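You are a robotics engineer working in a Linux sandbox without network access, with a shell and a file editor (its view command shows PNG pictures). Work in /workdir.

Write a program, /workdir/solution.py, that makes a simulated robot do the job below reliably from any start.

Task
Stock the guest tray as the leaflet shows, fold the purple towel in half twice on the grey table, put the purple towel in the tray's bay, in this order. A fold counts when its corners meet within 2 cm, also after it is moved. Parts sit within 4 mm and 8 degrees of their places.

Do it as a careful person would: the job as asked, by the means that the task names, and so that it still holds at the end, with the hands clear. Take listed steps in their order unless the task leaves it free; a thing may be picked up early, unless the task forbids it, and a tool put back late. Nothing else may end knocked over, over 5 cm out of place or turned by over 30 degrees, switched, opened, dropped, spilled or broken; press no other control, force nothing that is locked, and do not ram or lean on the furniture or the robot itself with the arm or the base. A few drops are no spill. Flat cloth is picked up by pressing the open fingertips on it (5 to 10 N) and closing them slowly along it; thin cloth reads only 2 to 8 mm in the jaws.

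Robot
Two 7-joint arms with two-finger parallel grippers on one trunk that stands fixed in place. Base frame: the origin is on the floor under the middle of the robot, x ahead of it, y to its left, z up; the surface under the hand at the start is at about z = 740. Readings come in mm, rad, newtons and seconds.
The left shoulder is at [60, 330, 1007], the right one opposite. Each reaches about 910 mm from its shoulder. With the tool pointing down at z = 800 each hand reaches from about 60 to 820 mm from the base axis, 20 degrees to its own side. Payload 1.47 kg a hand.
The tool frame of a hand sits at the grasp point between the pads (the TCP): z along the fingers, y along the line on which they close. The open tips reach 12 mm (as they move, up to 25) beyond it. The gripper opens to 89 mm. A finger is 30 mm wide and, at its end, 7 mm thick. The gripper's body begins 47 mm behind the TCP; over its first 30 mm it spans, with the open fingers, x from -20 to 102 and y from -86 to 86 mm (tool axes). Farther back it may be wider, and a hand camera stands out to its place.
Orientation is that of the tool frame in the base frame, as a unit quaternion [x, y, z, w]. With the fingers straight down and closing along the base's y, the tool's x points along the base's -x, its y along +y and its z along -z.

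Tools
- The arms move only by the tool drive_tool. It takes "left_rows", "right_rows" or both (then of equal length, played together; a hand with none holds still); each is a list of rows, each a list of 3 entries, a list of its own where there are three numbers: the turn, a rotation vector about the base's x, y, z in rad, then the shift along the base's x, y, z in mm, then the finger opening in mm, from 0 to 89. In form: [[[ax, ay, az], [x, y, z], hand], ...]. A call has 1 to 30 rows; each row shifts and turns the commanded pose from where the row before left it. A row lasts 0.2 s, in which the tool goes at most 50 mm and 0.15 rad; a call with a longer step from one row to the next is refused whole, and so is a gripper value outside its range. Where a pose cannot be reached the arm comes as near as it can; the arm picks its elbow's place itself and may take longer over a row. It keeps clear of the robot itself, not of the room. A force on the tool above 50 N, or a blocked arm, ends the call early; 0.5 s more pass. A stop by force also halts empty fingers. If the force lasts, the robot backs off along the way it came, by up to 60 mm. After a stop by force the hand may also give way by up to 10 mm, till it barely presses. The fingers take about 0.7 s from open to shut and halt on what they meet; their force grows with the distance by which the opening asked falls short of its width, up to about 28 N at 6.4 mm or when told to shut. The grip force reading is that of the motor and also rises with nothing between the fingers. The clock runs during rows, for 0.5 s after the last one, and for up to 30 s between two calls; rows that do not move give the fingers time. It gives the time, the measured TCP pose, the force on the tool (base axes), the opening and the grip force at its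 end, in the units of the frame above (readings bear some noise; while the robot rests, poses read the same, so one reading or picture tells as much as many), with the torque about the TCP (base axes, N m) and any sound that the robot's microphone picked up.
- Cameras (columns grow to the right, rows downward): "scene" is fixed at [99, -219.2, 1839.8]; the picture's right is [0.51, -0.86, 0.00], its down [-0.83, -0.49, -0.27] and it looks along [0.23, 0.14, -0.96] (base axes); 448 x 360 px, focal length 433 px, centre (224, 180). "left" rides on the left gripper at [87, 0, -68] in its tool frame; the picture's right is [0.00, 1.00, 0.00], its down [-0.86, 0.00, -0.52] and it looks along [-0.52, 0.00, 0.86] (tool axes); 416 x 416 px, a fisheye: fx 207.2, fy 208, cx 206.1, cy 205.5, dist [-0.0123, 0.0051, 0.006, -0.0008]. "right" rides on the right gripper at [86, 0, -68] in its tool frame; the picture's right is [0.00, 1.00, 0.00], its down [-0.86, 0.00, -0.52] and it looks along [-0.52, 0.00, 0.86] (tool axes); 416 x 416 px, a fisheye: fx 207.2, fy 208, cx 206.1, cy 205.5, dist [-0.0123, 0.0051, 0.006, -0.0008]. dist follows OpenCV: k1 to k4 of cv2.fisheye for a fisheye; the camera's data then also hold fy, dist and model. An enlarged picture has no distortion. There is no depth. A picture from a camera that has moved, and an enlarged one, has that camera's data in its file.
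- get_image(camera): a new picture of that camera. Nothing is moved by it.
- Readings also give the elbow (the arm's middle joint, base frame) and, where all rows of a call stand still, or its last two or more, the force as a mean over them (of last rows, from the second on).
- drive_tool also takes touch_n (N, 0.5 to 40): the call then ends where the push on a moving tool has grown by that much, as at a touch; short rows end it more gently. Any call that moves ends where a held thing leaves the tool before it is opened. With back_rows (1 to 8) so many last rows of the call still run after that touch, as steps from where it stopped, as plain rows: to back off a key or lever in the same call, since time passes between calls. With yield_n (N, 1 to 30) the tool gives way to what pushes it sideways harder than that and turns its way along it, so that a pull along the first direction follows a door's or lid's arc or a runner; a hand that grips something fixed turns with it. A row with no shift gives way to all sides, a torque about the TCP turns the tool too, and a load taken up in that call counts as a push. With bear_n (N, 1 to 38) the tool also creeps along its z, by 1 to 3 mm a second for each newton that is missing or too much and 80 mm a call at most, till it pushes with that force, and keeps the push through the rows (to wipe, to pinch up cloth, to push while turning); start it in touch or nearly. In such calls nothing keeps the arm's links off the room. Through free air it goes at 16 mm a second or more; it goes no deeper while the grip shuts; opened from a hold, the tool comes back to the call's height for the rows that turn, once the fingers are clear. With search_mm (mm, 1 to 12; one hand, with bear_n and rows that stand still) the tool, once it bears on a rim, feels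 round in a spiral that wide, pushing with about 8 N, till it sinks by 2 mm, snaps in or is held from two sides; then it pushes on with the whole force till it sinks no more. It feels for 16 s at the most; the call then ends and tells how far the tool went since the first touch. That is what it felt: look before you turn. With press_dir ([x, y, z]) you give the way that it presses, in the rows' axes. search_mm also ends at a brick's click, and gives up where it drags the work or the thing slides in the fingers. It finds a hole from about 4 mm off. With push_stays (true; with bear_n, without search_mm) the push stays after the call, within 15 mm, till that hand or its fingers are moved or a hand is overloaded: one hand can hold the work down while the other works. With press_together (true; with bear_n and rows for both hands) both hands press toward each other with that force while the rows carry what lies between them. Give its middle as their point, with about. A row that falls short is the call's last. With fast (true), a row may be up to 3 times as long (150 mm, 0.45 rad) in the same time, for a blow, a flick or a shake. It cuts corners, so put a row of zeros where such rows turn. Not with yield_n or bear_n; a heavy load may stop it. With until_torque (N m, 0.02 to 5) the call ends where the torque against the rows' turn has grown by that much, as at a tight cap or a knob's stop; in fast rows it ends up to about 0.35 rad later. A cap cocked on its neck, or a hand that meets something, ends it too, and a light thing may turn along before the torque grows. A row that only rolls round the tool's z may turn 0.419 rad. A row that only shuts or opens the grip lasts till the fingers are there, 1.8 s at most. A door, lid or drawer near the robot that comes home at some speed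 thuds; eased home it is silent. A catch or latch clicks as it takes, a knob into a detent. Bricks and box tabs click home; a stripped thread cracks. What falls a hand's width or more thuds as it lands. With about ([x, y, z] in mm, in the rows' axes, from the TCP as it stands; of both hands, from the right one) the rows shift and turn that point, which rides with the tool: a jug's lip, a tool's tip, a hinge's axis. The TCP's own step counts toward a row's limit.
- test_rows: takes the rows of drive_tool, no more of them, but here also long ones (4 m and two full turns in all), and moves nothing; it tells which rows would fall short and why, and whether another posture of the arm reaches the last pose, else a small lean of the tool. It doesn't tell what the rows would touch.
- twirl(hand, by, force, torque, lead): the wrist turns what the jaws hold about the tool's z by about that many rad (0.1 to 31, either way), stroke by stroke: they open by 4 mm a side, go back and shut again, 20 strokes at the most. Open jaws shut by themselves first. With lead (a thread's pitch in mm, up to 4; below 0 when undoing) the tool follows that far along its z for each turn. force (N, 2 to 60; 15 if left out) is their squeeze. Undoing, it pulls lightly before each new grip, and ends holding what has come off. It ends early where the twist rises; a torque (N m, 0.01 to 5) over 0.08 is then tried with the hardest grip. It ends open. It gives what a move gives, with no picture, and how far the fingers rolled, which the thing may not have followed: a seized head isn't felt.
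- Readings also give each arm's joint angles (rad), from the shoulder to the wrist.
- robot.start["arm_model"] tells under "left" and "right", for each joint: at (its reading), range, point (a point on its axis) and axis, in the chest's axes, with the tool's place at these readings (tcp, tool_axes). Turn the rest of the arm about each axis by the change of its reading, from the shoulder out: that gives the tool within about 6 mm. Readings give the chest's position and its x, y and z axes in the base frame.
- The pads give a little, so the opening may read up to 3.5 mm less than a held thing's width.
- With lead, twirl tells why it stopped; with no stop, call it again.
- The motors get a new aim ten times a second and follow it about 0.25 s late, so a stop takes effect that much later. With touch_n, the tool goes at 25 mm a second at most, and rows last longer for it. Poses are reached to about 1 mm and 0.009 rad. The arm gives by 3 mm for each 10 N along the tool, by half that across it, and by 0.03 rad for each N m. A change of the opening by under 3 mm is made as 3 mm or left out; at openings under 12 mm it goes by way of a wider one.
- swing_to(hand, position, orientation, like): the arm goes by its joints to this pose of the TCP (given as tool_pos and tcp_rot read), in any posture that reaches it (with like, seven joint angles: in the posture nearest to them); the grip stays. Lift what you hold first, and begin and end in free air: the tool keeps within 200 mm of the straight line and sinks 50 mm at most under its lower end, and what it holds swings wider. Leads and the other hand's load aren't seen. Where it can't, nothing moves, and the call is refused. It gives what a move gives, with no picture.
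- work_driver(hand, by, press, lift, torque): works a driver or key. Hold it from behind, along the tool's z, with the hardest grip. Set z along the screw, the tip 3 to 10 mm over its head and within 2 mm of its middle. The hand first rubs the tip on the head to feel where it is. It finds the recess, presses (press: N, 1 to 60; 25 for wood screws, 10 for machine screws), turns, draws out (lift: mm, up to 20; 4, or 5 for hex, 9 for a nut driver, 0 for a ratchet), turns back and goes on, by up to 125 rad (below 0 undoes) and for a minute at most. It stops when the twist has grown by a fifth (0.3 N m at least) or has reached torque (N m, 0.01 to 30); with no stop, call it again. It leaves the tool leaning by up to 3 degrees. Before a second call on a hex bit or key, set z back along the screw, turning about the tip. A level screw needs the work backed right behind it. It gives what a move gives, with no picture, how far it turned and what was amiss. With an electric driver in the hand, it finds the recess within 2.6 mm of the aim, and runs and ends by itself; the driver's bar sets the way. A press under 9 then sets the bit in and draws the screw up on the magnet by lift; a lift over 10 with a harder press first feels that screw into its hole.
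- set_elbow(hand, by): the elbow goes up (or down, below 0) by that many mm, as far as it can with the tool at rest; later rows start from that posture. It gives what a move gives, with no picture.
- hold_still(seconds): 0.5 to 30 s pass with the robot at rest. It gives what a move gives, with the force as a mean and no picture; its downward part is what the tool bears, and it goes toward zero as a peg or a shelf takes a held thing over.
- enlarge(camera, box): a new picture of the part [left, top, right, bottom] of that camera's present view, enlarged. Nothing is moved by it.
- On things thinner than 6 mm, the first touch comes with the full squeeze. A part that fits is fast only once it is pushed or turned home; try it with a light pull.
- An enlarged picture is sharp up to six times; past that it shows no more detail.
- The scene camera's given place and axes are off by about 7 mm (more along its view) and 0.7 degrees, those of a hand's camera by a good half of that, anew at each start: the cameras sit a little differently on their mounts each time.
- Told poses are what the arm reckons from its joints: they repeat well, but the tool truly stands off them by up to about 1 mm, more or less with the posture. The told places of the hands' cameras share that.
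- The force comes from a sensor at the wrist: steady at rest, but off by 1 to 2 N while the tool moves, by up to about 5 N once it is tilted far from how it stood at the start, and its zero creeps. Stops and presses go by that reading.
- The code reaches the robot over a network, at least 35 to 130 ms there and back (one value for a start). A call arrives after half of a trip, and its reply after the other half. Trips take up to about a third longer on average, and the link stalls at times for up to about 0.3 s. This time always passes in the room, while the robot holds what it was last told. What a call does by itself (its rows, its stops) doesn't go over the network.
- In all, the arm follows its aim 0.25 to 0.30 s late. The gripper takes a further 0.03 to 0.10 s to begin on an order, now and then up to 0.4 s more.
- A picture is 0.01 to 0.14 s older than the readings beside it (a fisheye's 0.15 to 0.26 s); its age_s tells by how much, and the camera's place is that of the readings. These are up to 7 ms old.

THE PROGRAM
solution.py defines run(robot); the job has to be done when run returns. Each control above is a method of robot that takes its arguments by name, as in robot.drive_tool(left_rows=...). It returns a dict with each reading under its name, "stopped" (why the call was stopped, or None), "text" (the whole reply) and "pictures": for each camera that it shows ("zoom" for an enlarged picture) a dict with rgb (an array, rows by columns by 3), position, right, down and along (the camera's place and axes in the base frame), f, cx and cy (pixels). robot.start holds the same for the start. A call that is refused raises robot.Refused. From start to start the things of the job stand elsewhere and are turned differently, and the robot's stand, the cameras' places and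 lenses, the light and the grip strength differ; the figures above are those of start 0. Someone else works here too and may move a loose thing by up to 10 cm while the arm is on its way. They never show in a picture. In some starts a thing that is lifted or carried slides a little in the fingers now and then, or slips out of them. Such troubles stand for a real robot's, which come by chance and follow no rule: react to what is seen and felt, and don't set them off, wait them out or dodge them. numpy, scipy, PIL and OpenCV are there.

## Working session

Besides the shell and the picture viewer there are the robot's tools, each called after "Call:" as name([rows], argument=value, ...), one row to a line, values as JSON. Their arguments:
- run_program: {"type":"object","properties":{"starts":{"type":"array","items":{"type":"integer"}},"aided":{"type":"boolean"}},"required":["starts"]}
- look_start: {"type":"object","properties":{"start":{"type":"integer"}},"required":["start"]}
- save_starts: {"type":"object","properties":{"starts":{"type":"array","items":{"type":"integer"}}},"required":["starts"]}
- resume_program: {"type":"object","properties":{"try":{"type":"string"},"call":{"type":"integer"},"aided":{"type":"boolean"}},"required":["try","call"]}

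Start 0 reads:
clock: 0.0
left_tool_pos: [434.7, 158.7, 1065.0]
left_tcp_rot: [0.001, 1.0, 0.0, 0.0]
left_ft_force: [0.0, 0.0, 0.0]
left_moment: [0.0, 0.0, 0.0]
left_gripper_width: 88.8
left_grip_force: 0.1
left_joint angles: [0.696, -0.234, -0.236, 1.998, -0.056, 1.372, -2.665]
left_elbow: [54.1, 351.0, 1304.0]
right_tool_pos: [583.8, -323.1, 985.5]
right_tcp_rot: [0.0, 1.0, 0.0, 0.001]
right_ft_force: [0.0, 0.0, 0.0]
right_moment: [0.0, 0.0, 0.0]
right_gripper_width: 88.8
right_grip_force: 0.0
right_joint angles: [2.004, -0.796, -1.557, 1.726, -0.801, 1.471, -2.588]
right_elbow: [194.9, -497.9, 1213.1]
chest position: [0.1, -0.1, 1007.0]
chest axes: [[1.0, 0.0, 0.0], [0.0, 1.0, 0.0], [0.0, 0.0, 1.0]]
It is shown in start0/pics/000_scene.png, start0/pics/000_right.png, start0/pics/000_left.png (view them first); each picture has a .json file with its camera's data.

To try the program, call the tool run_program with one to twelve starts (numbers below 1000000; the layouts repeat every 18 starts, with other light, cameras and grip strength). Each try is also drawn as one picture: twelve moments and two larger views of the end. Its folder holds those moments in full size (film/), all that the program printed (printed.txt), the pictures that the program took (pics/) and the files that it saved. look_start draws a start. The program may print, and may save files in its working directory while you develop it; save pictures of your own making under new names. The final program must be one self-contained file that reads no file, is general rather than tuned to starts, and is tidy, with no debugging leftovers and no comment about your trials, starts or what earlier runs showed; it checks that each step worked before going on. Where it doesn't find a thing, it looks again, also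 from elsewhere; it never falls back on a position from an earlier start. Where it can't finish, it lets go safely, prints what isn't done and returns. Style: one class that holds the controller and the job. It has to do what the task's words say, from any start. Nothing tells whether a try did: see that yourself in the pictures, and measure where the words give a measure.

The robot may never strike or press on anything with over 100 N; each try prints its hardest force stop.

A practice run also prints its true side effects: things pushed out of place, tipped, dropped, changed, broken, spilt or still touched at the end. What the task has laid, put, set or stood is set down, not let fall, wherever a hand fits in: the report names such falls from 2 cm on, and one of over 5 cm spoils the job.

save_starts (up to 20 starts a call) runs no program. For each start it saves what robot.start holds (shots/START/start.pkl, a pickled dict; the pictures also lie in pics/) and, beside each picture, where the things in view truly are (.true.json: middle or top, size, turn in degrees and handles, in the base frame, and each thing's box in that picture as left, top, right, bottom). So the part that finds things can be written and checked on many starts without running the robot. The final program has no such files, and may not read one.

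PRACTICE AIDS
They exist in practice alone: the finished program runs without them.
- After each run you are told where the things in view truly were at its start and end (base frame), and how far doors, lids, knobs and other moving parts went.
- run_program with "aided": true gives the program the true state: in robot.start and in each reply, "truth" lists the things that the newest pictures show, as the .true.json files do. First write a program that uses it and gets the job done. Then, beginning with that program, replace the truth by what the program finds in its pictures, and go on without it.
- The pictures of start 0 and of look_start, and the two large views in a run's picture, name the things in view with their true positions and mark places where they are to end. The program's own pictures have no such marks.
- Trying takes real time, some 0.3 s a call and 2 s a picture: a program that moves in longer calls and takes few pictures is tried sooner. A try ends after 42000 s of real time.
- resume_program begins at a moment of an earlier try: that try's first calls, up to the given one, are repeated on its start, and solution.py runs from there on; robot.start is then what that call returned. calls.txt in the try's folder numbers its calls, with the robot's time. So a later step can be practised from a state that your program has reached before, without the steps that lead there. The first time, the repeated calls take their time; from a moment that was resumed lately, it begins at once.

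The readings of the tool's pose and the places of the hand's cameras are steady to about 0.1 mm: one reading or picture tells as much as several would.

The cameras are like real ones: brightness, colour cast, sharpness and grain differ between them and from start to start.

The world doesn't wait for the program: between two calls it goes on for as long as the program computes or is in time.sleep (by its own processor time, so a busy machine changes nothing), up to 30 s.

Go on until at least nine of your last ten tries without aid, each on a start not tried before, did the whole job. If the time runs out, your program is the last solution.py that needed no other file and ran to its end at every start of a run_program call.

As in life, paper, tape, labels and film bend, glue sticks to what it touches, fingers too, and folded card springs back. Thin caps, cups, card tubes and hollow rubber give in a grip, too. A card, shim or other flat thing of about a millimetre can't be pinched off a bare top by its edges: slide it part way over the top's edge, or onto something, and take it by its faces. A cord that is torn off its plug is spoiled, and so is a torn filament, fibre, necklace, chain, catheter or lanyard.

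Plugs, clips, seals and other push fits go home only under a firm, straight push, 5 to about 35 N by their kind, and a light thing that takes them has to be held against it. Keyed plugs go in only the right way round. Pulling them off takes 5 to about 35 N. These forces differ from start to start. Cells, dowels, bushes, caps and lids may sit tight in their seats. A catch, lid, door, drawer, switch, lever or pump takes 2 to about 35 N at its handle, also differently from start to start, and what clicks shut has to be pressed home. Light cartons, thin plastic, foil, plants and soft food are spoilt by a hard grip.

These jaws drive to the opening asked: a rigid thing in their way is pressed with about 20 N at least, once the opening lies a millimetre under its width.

```bash
cd /workdir; ls -laR . | head -50; nproc; free -g; python3 -V; pip list 2>/dev/null | head -50; for f in start0/pics/*.json; do echo $f; cat $f; echo; done
```

```text
.:
total 16
drwxr-xr-x  4 agent agent 4096 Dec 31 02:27 .
drwxr-xr-x 22 root  root  4096 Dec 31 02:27 ..
drwxr-xr-x  2 agent agent 4096 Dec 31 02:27 pics
drwxr-xr-x  3 agent agent 4096 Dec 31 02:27 start0

./pics:
total 8
drwxr-xr-x 2 agent agent 4096 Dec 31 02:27 .
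drwxr-xr-x 4 agent agent 4096 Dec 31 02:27 ..

./start0:
total 12
drwxr-xr-x 3 agent agent 4096 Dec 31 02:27 .
drwxr-xr-x 4 agent agent 4096 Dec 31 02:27 ..
drwxr-xr-x 2 agent agent 4096 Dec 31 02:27 pics

./start0/pics:
total 772
drwxr-xr-x 2 agent agent   4096 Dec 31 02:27 .
drwxr-xr-x 3 agent agent   4096 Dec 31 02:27 ..
-rw-r--r-- 1 agent agent    270 Jan  1  1970 000_left.json
-rw-r--r-- 1 agent agent 279638 Jan  1  1970 000_left.png
-rw-r--r-- 1 agent agent    271 Jan  1  1970 000_right.json
-rw-r--r-- 1 agent agent 217747 Jan  1  1970 000_right.png
-rw-r--r-- 1 agent agent    196 Jan  1  1970 000_scene.json
-rw-r--r-- 1 agent agent 264964 Jan  1  1970 000_scene.png
2
               total        used        free      shared  buff/cache   available
Mem:               3           0           3           0           0           3
Swap:              0           0           0
Python 3.13.15
start0/pics/000_left.json
{"position": [348.7, 158.5, 1132.6], "right": [0.0009, 1.0, -0.0006], "down": [0.8552, -0.0005, 0.5182], "along": [0.5182, -0.001, -0.8552], "f": 207.2, "cx": 206.1, "cy": 205.5, "fy": 208.0, "dist": [-0.0123, 0.0051, 0.006, -0.0008], "model": "fisheye", "age_s": 0.239}
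start0/pics/000_right.json
{"position": [496.8, -323.2, 1053.0], "right": [0.0007, 1.0, -0.001], "down": [0.8549, -0.0001, 0.5188], "along": [0.5188, -0.0011, -0.8549], "f": 207.2, "cx": 206.1, "cy": 205.5, "fy": 208.0, "dist": [-0.0123, 0.0051, 0.006, -0.0008], "model": "fisheye", "age_s": 0.238}
start0/pics/000_scene.json
{"position": [99.0, -219.2, 1839.8], "right": [0.5081, -0.8613, 0.0], "down": [-0.8299, -0.4895, -0.2675], "along": [0.2304, 0.1359, -0.9636], "f": 433.3, "cx": 224.0, "cy": 180.0, "age_s": 0.092}
```

View /workdir/start0/pics/000_scene.png

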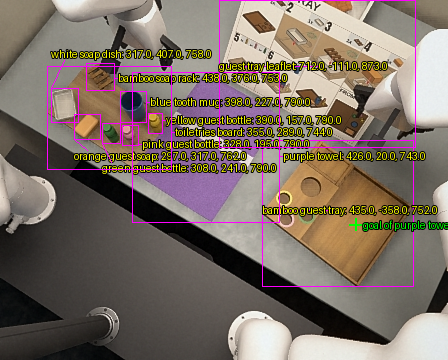

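View /workdir/start0/pics/000_right.png

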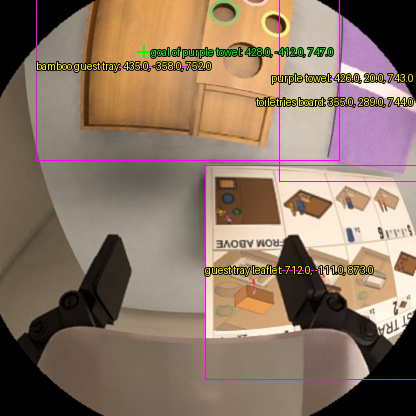

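View /workdir/start0/pics/000_left.png

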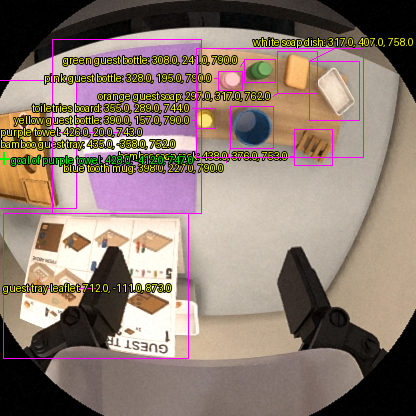

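Call:
save_starts(starts=[0,1,2,3,4,5,6,7,8,9,10,11,12,13,14,15,16,17])

```text
shots/0: start.pkl, pics/000_scene.true.json, pics/000_right.true.json, pics/000_left.true.json
shots/1: start.pkl, pics/000_scene.true.json, pics/000_right.true.json, pics/000_left.true.json
shots/2: start.pkl, pics/000_scene.true.json, pics/000_right.true.json, pics/000_left.true.json
shots/3: start.pkl, pics/000_scene.true.json, pics/000_right.true.json, pics/000_left.true.json
shots/4: start.pkl, pics/000_scene.true.json, pics/000_right.true.json, pics/000_left.true.json
shots/5: start.pkl, pics/000_scene.true.json, pics/000_right.true.json, pics/000_left.true.json
shots/6: start.pkl, pics/000_scene.true.json, pics/000_right.true.json, pics/000_left.true.json
shots/7: start.pkl, pics/000_scene.true.json, pics/000_right.true.json, pics/000_left.true.json
shots/8: start.pkl, pics/000_scene.true.json, pics/000_right.true.json, pics/000_left.true.json
shots/9: start.pkl, pics/000_scene.true.json, pics/000_right.true.json, pics/000_left.true.json
shots/10: start.pkl, pics/000_scene.true.json, pics/000_right.true.json, pics/000_left.true.json
shots/11: start.pkl, pics/000_scene.true.json, pics/000_right.true.json, pics/000_left.true.json
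shots/12: start.pkl, pics/000_scene.true.json, pics/000_right.true.json, pics/000_left.true.json
shots/13: start.pkl, pics/000_scene.true.json, pics/000_right.true.json, pics/000_left.true.json
shots/14: start.pkl, pics/000_scene.true.json, pics/000_right.true.json, pics/000_left.true.json
shots/15: start.pkl, pics/000_scene.true.json, pics/000_right.true.json, pics/000_left.true.json
shots/16: start.pkl, pics/000_scene.true.json, pics/000_right.true.json, pics/000_left.true.json
shots/17: start.pkl, pics/000_scene.true.json, pics/000_right.true.json, pics/000_left.true.json
```

```bash
cd /workdir; ls -R shots/0; cat shots/0/pics/000_scene.true.json; echo; python3 -c "
import pickle,pprint
s=pickle.load(open('shots/0/start.pkl','rb'))
for k,v in s.items():
    if k=='pictures':
        for c,p in v.items():
            print(c,{a:(b if a!='rgb' else b.shape) for a,b in p.items()})
    else: print(k,repr(v))
"
```

```text
shots/0:
pics
start.pkl

shots/0/pics:
000_left.json
000_left.png
000_left.true.json
000_right.json
000_right.png
000_right.true.json
000_scene.json
000_scene.png
000_scene.true.json
{"time_s": 0.0, "things": [{"name": "bamboo guest tray", "centre": [435.0, -358.0, 752.0], "size": [290.0, 250.0, 25.0], "yaw": 82.0, "tilt": 0, "foot_top_z": [740.0, 765.0], "box": [262, 140, 413, 286]}, {"name": "white soap dish", "centre": [317.0, 407.0, 758.0], "size": [85.0, 56.0, 18.0], "yaw": -135.0, "tilt": 0, "foot_top_z": [749.0, 767.0], "box": [51, 88, 78, 122]}, {"name": "bamboo soap rack", "centre": [438.0, 376.0, 753.0], "size": [70.0, 44.0, 9.0], "yaw": -111.0, "tilt": 0, "foot_top_z": [749.0, 758.0], "box": [86, 63, 114, 90]}, {"name": "orange guest soap", "centre": [297.0, 317.0, 762.0], "size": [62.0, 40.0, 26.0], "yaw": -6.0, "tilt": 0, "foot_top_z": [749.0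, 775.0], "box": [74, 114, 100, 139]}, {"name": "blue tooth mug", "centre": [398.0, 227.0, 790.0], "size": [57.0, 56.0, 82.0], "yaw": -92.0, "tilt": 0, "foot_top_z": [749.0, 831.0], "box": [120, 91, 146, 122]}, {"name": "green guest bottle", "centre": [308.0, 241.0, 790.0], "size": [28.0, 28.0, 82.0], "yaw": -2.0, "tilt": 0, "foot_top_z": [749.0, 831.0], "box": [102, 123, 120, 143]}, {"name": "pink guest bottle", "centre": [328.0, 195.0, 790.0], "size": [28.0, 28.0, 82.0], "yaw": 175.0, "tilt": 0, "foot_top_z": [749.0, 831.0], "box": [122, 125, 138, 145]}, {"name": "yellow guest bottle", "centre": [390.0, 157.0, 790.0], "size": [28.0, 28.0, 82.0], "yaw": -2.0, "tilt": 0, "foot_top_z": [749.0, 831.0], "box": [148, 113, 162, 133]}, {"name": "purple towel", "centre": [426.0, 20.0, 743.0], "corners": [[592.0, -106.0, 743.0], [603.0, 136.0, 744.0], [256.0, 148.0, 754.0], [248.0, -98.0, 743.0]], "top_z": 755.0, "own_corners": [[256.0, 148.0, 754.0], [248.0, -98.0, 743.0], [592.0, -106.0, 743.0], [603.0, 136.0, 744.0]], "lies_open": 1.0, "box": [132, 72, 279, 222]}, {"name": "grey table", "top": [645.0, -20.0, 740.0], "size": [1260.0, 830.0], "yaw": -90.0}, {"name": "tray's bay", "top": [428.0, -412.0, 747.0], "size": [168.0, 236.0], "yaw": 82.0}, {"name": "guest tray leaflet", "centre": [712.0, -111.0, 873.0], "size": [420.0, 193.0, 265.0], "yaw": -90.0, "tilt": 0, "foot_top_z": [740.0, 1005.0], "box": [219, 0, 415, 147]}, {"name": "toiletries board", "centre": [355.0, 289.0, 744.0], "size": [300.0, 170.0, 9.0], "yaw": -92.0, "tilt": 0, "foot_top_z": [740.0, 749.0], "box": [47, 66, 171, 169]}]}
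stopped None
text 'clock: 0.0\nleft_tool_pos: [434.7, 158.7, 1065.0]\nleft_tcp_rot: [0.001, 1.0, 0.0, 0.0]\nleft_ft_force: [0.0, 0.0, 0.0]\nleft_moment: [0.0, 0.0, 0.0]\nleft_gripper_width: 88.8\nleft_grip_force: 0.1\nleft_joint angles: [0.696, -0.234, -0.236, 1.998, -0.056, 1.372, -2.665]\nleft_elbow: [54.1, 351.0, 1304.0]\nright_tool_pos: [583.8, -323.1, 985.5]\nright_tcp_rot: [0.0, 1.0, 0.0, 0.001]\nright_ft_force: [0.0, 0.0, 0.0]\nright_moment: [0.0, 0.0, 0.0]\nright_gripper_width: 88.8\nright_grip_force: 0.0\nright_joint angles: [2.004, -0.796, -1.557, 1.726, -0.801, 1.471, -2.588]\nright_elbow: [194.9, -497.9, 1213.1]\nchest position: [0.1, -0.1, 1007.0]\nchest axes: [[1.0, 0.0, 0.0], [0.0, 1.0, 0.0], [0.0, 0.0, 1.0]]'
clock 0.0
left_tool_pos [434.7, 158.7, 1065.0]
left_tcp_rot [0.001, 1.0, 0.0, 0.0]
left_ft_force [0.0, 0.0, 0.0]
left_moment [0.0, 0.0, 0.0]
left_gripper_width 88.8
left_grip_force 0.1
left_joint angles [0.696, -0.234, -0.236, 1.998, -0.056, 1.372, -2.665]
left_elbow [54.1, 351.0, 1304.0]
right_tool_pos [583.8, -323.1, 985.5]
right_tcp_rot [0.0, 1.0, 0.0, 0.001]
right_ft_force [0.0, 0.0, 0.0]
right_moment [0.0, 0.0, 0.0]
right_gripper_width 88.8
right_grip_force 0.0
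right_joint angles [2.004, -0.796, -1.557, 1.726, -0.801, 1.471, -2.588]
right_elbow [194.9, -497.9, 1213.1]
chest position [0.1, -0.1, 1007.0]
chest axes [[1.0, 0.0, 0.0], [0.0, 1.0, 0.0], [0.0, 0.0, 1.0]]
scene {'position': array([  99. , -219.2, 1839.8]), 'right': array([ 0.5081, -0.8613,  0.    ]), 'down': array([-0.8299, -0.4895, -0.2675]), 'along': array([ 0.2304,  0.1359, -0.9636]), 'f': 433.3, 'cx': 224.0, 'cy': 180.0, 'age_s': 0.092, 'rgb': (360, 448, 3)}
right {'position': array([ 496.8, -323.2, 1053. ]), 'right': array([ 7.e-04,  1.e+00, -1.e-03]), 'down': array([ 8.549e-01, -1.000e-04,  5.188e-01]), 'along': array([ 0.5188, -0.0011, -0.8549]), 'f': 207.2, 'cx': 206.1, 'cy': 205.5, 'fy': 208.0, 'dist': array([-0.0123,  0.0051,  0.006 , -0.0008]), 'model': 'fisheye', 'age_s': 0.238, 'rgb': (416, 416, 3)}
left {'position': array([ 348.7,  158.5, 1132.6]), 'right': array([ 9.e-04,  1.e+00, -6.e-04]), 'down': array([ 8.552e-01, -5.000e-04,  5.182e-01]), 'along': array([ 0.5182, -0.001 , -0.8552]), 'f': 207.2, 'cx': 206.1, 'cy': 205.5, 'fy': 208.0, 'dist': array([-0.0123,  0.0051,  0.006 , -0.0008]), 'model': 'fisheye', 'age_s': 0.239, 'rgb': (416, 416, 3)}
arm_model {'left': {'at': [0.69691, -0.2344, -0.23614, 1.99875, -0.05585, 1.37165, -2.66442], 'range': [[-3.05433, 3.05433], [-2.02458, 2.05949], [-3.05433, 3.05433], [-0.05236, 3.15905], [-3.05433, 3.05433], [-1.65806, 3.10669], [-3.05433, 3.05433]], 'point': [[60.0, 330.0, 0.0], [60.0, 330.0, 0.0], [7.8, 373.7, 285.0], [53.8, 351.2, 296.8], [367.4, 193.5, 304.8], [367.4, 193.5, 304.8], [434.9, 158.6, 207.8]], 'axis': [[0.0, 0.0, -1.0], [0.6419, 0.7668, 0.0], [0.1781, -0.1491, -0.9727], [0.4497, 0.8915, -0.0543], [-0.8702, 0.451, 0.1982], [0.4602, 0.8878, 0.0004], [0.0002, -0.0006, 1.0]], 'slides': [False, False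, False, False, False, False, False], 'tcp': [434.9, 158.7, 58.0], 'tool_axes': [[-1.0, 0.001, 0.0002], [0.001, 1.0, 0.0006], [-0.0002, 0.0006, -1.0]]}, 'right': {'at': [2.00294, -0.7957, -1.55736, 1.72665, -0.80111, 1.47061, -2.58763], 'range': [[-3.05433, 3.05433], [-2.02458, 2.05949], [-3.05433, 3.05433], [-0.05236, 3.15905], [-3.05433, 3.05433], [-1.65806, 3.10669], [-3.05433, 3.05433]], 'point': [[60.0, -330.0, 0.0], [60.0, -330.0, 0.0], [147.7, -520.1, 205.0], [195.1, -497.6, 205.5], [518.9, -363.1, 225.3], [518.9, -363.1, 225.3], [583.7, -323.2, 128.3]], 'axis': [[0.0, 0.0, 1.0], [-0.9081, -0.4188, 0.0], [0.2992, -0.6487, 0.6998], [-0.3052, 0.6298, 0.7143], [0.8467, 0.5228, -0.0992], [-0.5254, 0.8509, -0.0005], [0.001, 0.0, -1.0]], 'slides': [False, False, False, False, False, False, False], 'tcp': [583.8, -323.2, -21.5], 'tool_axes': [[-1.0, 0.0007, -0.001], [0.0007, 1.0, 0.0], [0.001, 0.0, -1.0]]}}
```

```bash
cd /workdir; cat > mont.py <<'E'
import sys,cv2,numpy as np
def mont(files,out,cols,scale=1.0,labels=None):
    ims=[cv2.imread(f) if isinstance(f,str) else f for f in files]
    ims=[cv2.resize(i,None,fx=scale,fy=scale,interpolation=cv2.INTER_CUBIC if scale>1 else cv2.INTER_AREA) for i in ims]
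    h=max(i.shape[0] for i in ims);w=max(i.shape[1] for i in ims)
    rows=(len(ims)+cols-1)//cols
    M=np.zeros((rows*h,cols*w,3),np.uint8)
    for k,i in enumerate(ims):
        r,c=divmod(k,cols);M[r*h:r*h+i.shape[0],c*w:c*w+i.shape[1]]=i
        if labels: cv2.putText(M,str(labels[k]),(c*w+4,r*h+16),0,0.5,(0,255,255),1)
    cv2.imwrite(out,M)
if __name__=='__main__':
    import os
    mont(sys.argv[4:],sys.argv[1],int(sys.argv[2]),float(sys.argv[3]),[os.path.basename(f)[:-4] for f in sys.argv[4:]])
E
mkdir -p v; python3 -c "
from mont import *
mont([f'shots/{i}/pics/000_scene.png' for i in range(9)],'v/a.png',3,1.3,list(range(9)))
mont([f'shots/{i}/pics/000_scene.png' for i in range(9,18)],'v/b.png',3,1.3,list(range(9,18)))
"
python3 -c "
import json
for i in range(18):
    T={}
    for c in ['scene','left','right']:
        for t in json.load(open(f'shots/{i}/pics/000_{c}.true.json'))['things']: T[t['name']]=t
    print('---',i)
    for n,t in T.items():
        print(' ',n,[int(x) for x in t.get('centre',t.get('top'))],t.get('size'),t.get('yaw'),t.get('corners',''))
" | head -150
```

```text
--- 0
  bamboo guest tray [435, -358, 752] [290.0, 250.0, 25.0] 82.0 
  white soap dish [317, 407, 758] [85.0, 56.0, 18.0] -135.0 
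  bamboo soap rack [438, 376, 753] [70.0, 44.0, 9.0] -111.0 
  orange guest soap [297, 317, 762] [62.0, 40.0, 26.0] -6.0 
  blue tooth mug [398, 227, 790] [57.0, 56.0, 82.0] -92.0 
  green guest bottle [308, 241, 790] [28.0, 28.0, 82.0] -2.0 
  pink guest bottle [328, 195, 790] [28.0, 28.0, 82.0] 175.0 
  yellow guest bottle [390, 157, 790] [28.0, 28.0, 82.0] -2.0 
  purple towel [426, 20, 743] None None [[592.0, -106.0, 743.0], [603.0, 136.0, 744.0], [256.0, 148.0, 754.0], [248.0, -98.0, 743.0]]
  grey table [645, -20, 740] [1260.0, 830.0] -90.0 
  tray's bay [428, -412, 747] [168.0, 236.0] 82.0 
  guest tray leaflet [712, -111, 873] [420.0, 193.0, 265.0] -90.0 
  toiletries board [355, 289, 744] [300.0, 170.0, 9.0] -92.0 
--- 1
  bamboo guest tray [473, -526, 752] [290.0, 250.0, 25.0] 17.0 
  white soap dish [354, 349, 758] [85.0, 56.0, 18.0] 50.0 
  bamboo soap rack [444, 246, 753] [70.0, 44.0, 9.0] -93.0 
  orange guest soap [375, 219, 762] [62.0, 40.0, 26.0] -3.0 
  blue tooth mug [401, 135, 790] [57.0, 56.0, 82.0] -139.0 
  green guest bottle [319, 114, 790] [28.0, 28.0, 82.0] 174.0 
  pink guest bottle [359, 66, 790] [28.0, 28.0, 82.0] 172.0 
  yellow guest bottle [480, 401, 754] [28.0, 28.0, 82.0] -3.0 
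  purple towel [492, -101, 743] None None [[658.0, -226.0, 743.0], [666.0, 15.0, 756.0], [322.0, 28.0, 743.0], [315.0, -220.0, 743.0]]
  grey table [695, -120, 740] [1260.0, 830.0] -90.0 
  tray's bay [421, -542, 747] [168.0, 236.0] 17.0 
  toiletries board [395, 214, 744] [300.0, 170.0, 9.0] -93.0 
  guest tray leaflet [760, -170, 873] [420.0, 193.0, 265.0] -90.0 
--- 2
  bamboo guest tray [414, -373, 752] [290.0, 250.0, 25.0] 180.0 
  white soap dish [302, 369, 758] [85.0, 56.0, 18.0] 134.0 
  bamboo soap rack [401, 270, 753] [70.0, 44.0, 9.0] -91.0 
  orange guest soap [308, 262, 762] [62.0, 40.0, 26.0] -1.0 
  blue tooth mug [412, 176, 790] [57.0, 56.0, 82.0] -144.0 
  green guest bottle [282, 205, 790] [28.0, 28.0, 82.0] -107.0 
  pink guest bottle [285, 107, 790] [28.0, 28.0, 82.0] 176.0 
  yellow guest bottle [333, 108, 790] [28.0, 28.0, 82.0] 13.0 
  purple towel [410, -89, 743] None None [[236.0, -212.0, 743.0], [579.0, -209.0, 743.0], [584.0, 32.0, 744.0], [235.0, 36.0, 743.0]]
  grey table [645, -70, 740] [1260.0, 830.0] -90.0 
  tray's bay [468, -374, 747] [168.0, 236.0] 180.0 
  toiletries board [353, 236, 744] [300.0, 170.0, 9.0] -91.0 
  guest tray leaflet [712, -99, 873] [420.0, 193.0, 265.0] -90.0 
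--- 3
  bamboo guest tray [410, -400, 752] [290.0, 250.0, 25.0] 61.0 
  white soap dish [412, 488, 758] [85.0, 56.0, 18.0] 86.0 
  bamboo soap rack [403, 376, 753] [70.0, 44.0, 9.0] -84.0 
  orange guest soap [320, 336, 762] [62.0, 40.0, 26.0] 154.0 
  blue tooth mug [410, 281, 790] [57.0, 56.0, 82.0] -84.0 
  green guest bottle [295, 434, 790] [28.0, 28.0, 82.0] 158.0 
  pink guest bottle [343, 239, 790] [28.0, 28.0, 82.0] 56.0 
  yellow guest bottle [440, 211, 790] [28.0, 28.0, 82.0] -11.0 
  purple towel [443, 58, 744] None None [[273.0, -70.0, 743.0], [614.0, -57.0, 752.0], [612.0, 184.0, 750.0], [267.0, 177.0, 751.0]]
  grey table [645, 30, 740] [1260.0, 830.0] -90.0 
  tray's bay [383, -447, 747] [168.0, 236.0] 61.0 
  toiletries board [359, 336, 744] [300.0, 170.0, 9.0] -84.0 
  guest tray leaflet [710, -20, 873] [420.0, 193.0, 265.0] -90.0 
--- 4
  bamboo guest tray [454, -364, 752] [290.0, 250.0, 25.0] -94.0 
  white soap dish [285, 385, 758] [85.0, 56.0, 18.0] 141.0 
  bamboo soap rack [441, 402, 753] [70.0, 44.0, 9.0] 159.0 
  orange guest soap [314, 290, 762] [62.0, 40.0, 26.0] 82.0 
  blue tooth mug [434, 211, 790] [57.0, 56.0, 82.0] -103.0 
  green guest bottle [271, 225, 790] [28.0, 28.0, 82.0] 128.0 
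  pink guest bottle [351, 210, 763] [28.0, 28.0, 82.0] -14.0 
  yellow guest bottle [439, 99, 786] [28.0, 28.0, 82.0] 3.0 
  purple towel [409, 6, 744] None None [[547.0, -149.0, 743.0], [596.0, 85.0, 744.0], [270.0, 164.0, 753.0], [216.0, -76.0, 743.0]]
  grey table [645, -70, 740] [1260.0, 830.0] -90.0 
  tray's bay [458, -309, 747] [168.0, 236.0] -94.0 
  guest tray leaflet [710, -120, 873] [420.0, 193.0, 265.0] -90.0 
  toiletries board [353, 278, 744] [300.0, 170.0, 9.0] -91.0 
--- 5
  bamboo guest tray [490, -386, 752] [290.0, 250.0, 25.0] -174.0 
  white soap dish [343, 423, 758] [85.0, 56.0, 18.0] -40.0 
  bamboo soap rack [352, 227, 753] [70.0, 44.0, 9.0] 136.0 
  orange guest soap [305, 338, 760] [62.0, 40.0, 26.0] -6.0 
  blue tooth mug [482, 390, 790] [57.0, 56.0, 82.0] 20.0 
  green guest bottle [389, 330, 790] [28.0, 28.0, 82.0] 67.0 
  pink guest bottle [470, 508, 754] [28.0, 28.0, 82.0] 180.0 
  yellow guest bottle [367, 98, 758] [28.0, 28.0, 82.0] -179.0 
  purple towel [500, -7, 744] None None [[327.0, -131.0, 743.0], [666.0, -126.0, 756.0], [667.0, 115.0, 759.0], [326.0, 116.0, 743.0]]
  grey table [695, -20, 740] [1260.0, 830.0] -90.0 
  tray's bay [544, -380, 747] [168.0, 236.0] -174.0 
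  toiletries board [400, 310, 744] [300.0, 170.0, 9.0] -90.0 
  guest tray leaflet [760, -70, 873] [420.0, 193.0, 265.0] -90.0 
--- 6
  bamboo guest tray [457, -470, 752] [290.0, 250.0, 25.0] -85.0 
  white soap dish [419, 293, 758] [85.0, 56.0, 18.0] -161.0 
  bamboo soap rack [309, 304, 750] [70.0, 44.0, 9.0] -78.0 
  orange guest soap [355, 185, 762] [62.0, 40.0, 26.0] 0.0 
  blue tooth mug [463, 112, 790] [57.0, 56.0, 82.0] -104.0 
  green guest bottle [346, 83, 790] [28.0, 28.0, 82.0] -167.0 
  pink guest bottle [371, 11, 790] [28.0, 28.0, 82.0] -77.0 
  yellow guest bottle [430, -54, 758] [28.0, 28.0, 82.0] 0.0 
  purple towel [466, -153, 743] None None [[625.0, -286.0, 743.0], [649.0, -46.0, 744.0], [302.0, -15.0, 743.0], [283.0, -262.0, 743.0]]
  grey table [695, -170, 740] [1260.0, 830.0] -90.0 
  tray's bay [453, -415, 747] [168.0, 236.0] -85.0 
  toiletries board [400, 160, 744] [300.0, 170.0, 9.0] -90.0 
--- 7
  bamboo guest tray [421, -399, 752] [290.0, 250.0, 25.0] 83.0 
  white soap dish [412, 462, 757] [85.0, 56.0, 18.0] 143.0 
  bamboo soap rack [432, 352, 753] [70.0, 44.0, 9.0] 112.0 
  orange guest soap [315, 331, 762] [62.0, 40.0, 26.0] 0.0 
  blue tooth mug [406, 247, 790] [57.0, 56.0, 82.0] -90.0 
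  green guest bottle [255, 388, 781] [28.0, 28.0, 82.0] 140.0 
  pink guest bottle [334, 211, 790] [28.0, 28.0, 82.0] 12.0 
  yellow guest bottle [399, 89, 758] [28.0, 28.0, 82.0] -175.0 
  purple towel [406, 30, 744] None None [[550.0, -120.0, 743.0], [599.0, 117.0, 744.0], [262.0, 184.0, 751.0], [212.0, -58.0, 742.0]]
  grey table [645, -20, 740] [1260.0, 830.0] -90.0 
  tray's bay [414, -453, 747] [168.0, 236.0] 83.0 
  guest tray leaflet [710, -70, 873] [420.0, 193.0, 265.0] -90.0 
  toiletries board [360, 306, 744] [300.0, 170.0, 9.0] -90.0 
--- 8
  bamboo guest tray [472, -346, 752] [290.0, 250.0, 25.0] 112.0 
  white soap dish [387, 452, 758] [85.0, 56.0, 18.0] -107.0 
  bamboo soap rack [448, 345, 753] [70.0, 44.0, 9.0] -90.0 
  orange guest soap [307, 332, 760] [62.0, 40.0, 26.0] -1.0 
  blue tooth mug [445, 250, 790] [57.0, 56.0, 82.0] -90.0 
  green guest bottle [531, 173, 754] [28.0, 28.0, 82.0] 92.0 
  pink guest bottle [362, 268, 790] [28.0, 28.0, 82.0] -133.0 
  yellow guest bottle [440, 180, 790] [28.0, 28.0, 82.0] 0.0 
  purple towel [499, -6, 744] None None [[325.0, -129.0, 743.0], [665.0, -127.0, 754.0], [668.0, 114.0, 760.0], [326.0, 119.0, 743.0]]
  grey table [695, -20, 740] [1260.0, 830.0] -90.0 
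  tray's bay [492, -397, 747] [168.0, 236.0] 112.0 
  toiletries board [400, 310, 744] [300.0, 170.0, 9.0] -90.0 
  guest tray leaflet [760, -70, 873] [420.0, 193.0, 265.0] -90.0 
--- 9
  bamboo guest tray [474, -427, 752] [290.0, 250.0, 25.0] -167.0 
  white soap dish [362, 419, 756] [85.0, 56.0, 18.0] -152.0 
  bamboo soap rack [448, 295, 753] [70.0, 44.0, 9.0] -90.0 
  orange guest soap [324, 279, 762] [62.0, 40.0, 26.0] -144.0 
  blue tooth mug [445, 200, 790] [57.0, 56.0, 82.0] -90.0 
  green guest bottle [412, 34, 758] [28.0, 28.0, 82.0] -178.0 
  pink guest bottle [526, 362, 754] [28.0, 28.0, 82.0] -90.0 
  yellow guest bottle [460, 116, 795] [28.0, 28.0, 82.0] 76.0 
  purple towel [474, 0, 744] None None [[625.0, -142.0, 743.0], [659.0, 97.0, 744.0], [321.0, 145.0, 753.0], [286.0, -99.0, 743.0]]
  grey table [695, -70, 740] [1260.0, 830.0] -90.0 
  tray's bay [527, -415, 747] [168.0, 236.0] -167.0 
  guest tray leaflet [760, -120, 873] [420.0, 193.0, 265.0] -90.0 
  toiletries board [400, 260, 744] [300.0, 170.0, 9.0] -90.0 
--- 10
  bamboo guest tray [416, -436, 752] [290.0, 250.0, 25.0] 75.0 
  white soap dish [344, 412, 758] [85.0, 56.0, 18.0] -80.0 
  bamboo soap rack [437, 260, 750] [70.0, 44.0, 9.0] -82.0 
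  orange guest soap [324, 309, 762] [62.0, 40.0, 26.0] -34.0 
  blue tooth mug [384, 145, 790] [57.0, 56.0, 82.0] -79.0 
  green guest bottle [327, 207, 790] [28.0, 28.0, 82.0] 3.0 
  pink guest bottle [409, 363, 790] [28.0, 28.0, 82.0] -84.0 
  yellow guest bottle [288, 143, 790] [28.0, 28.0, 82.0] 59.0 
  purple towel [436, -33, 744] None None [[598.0, -162.0, 749.0], [613.0, 79.0, 756.0], [269.0, 100.0, 743.0], [257.0, -147.0, 743.0]]
  grey table [645, -70, 740] [1260.0, 830.0] -90.0 
```

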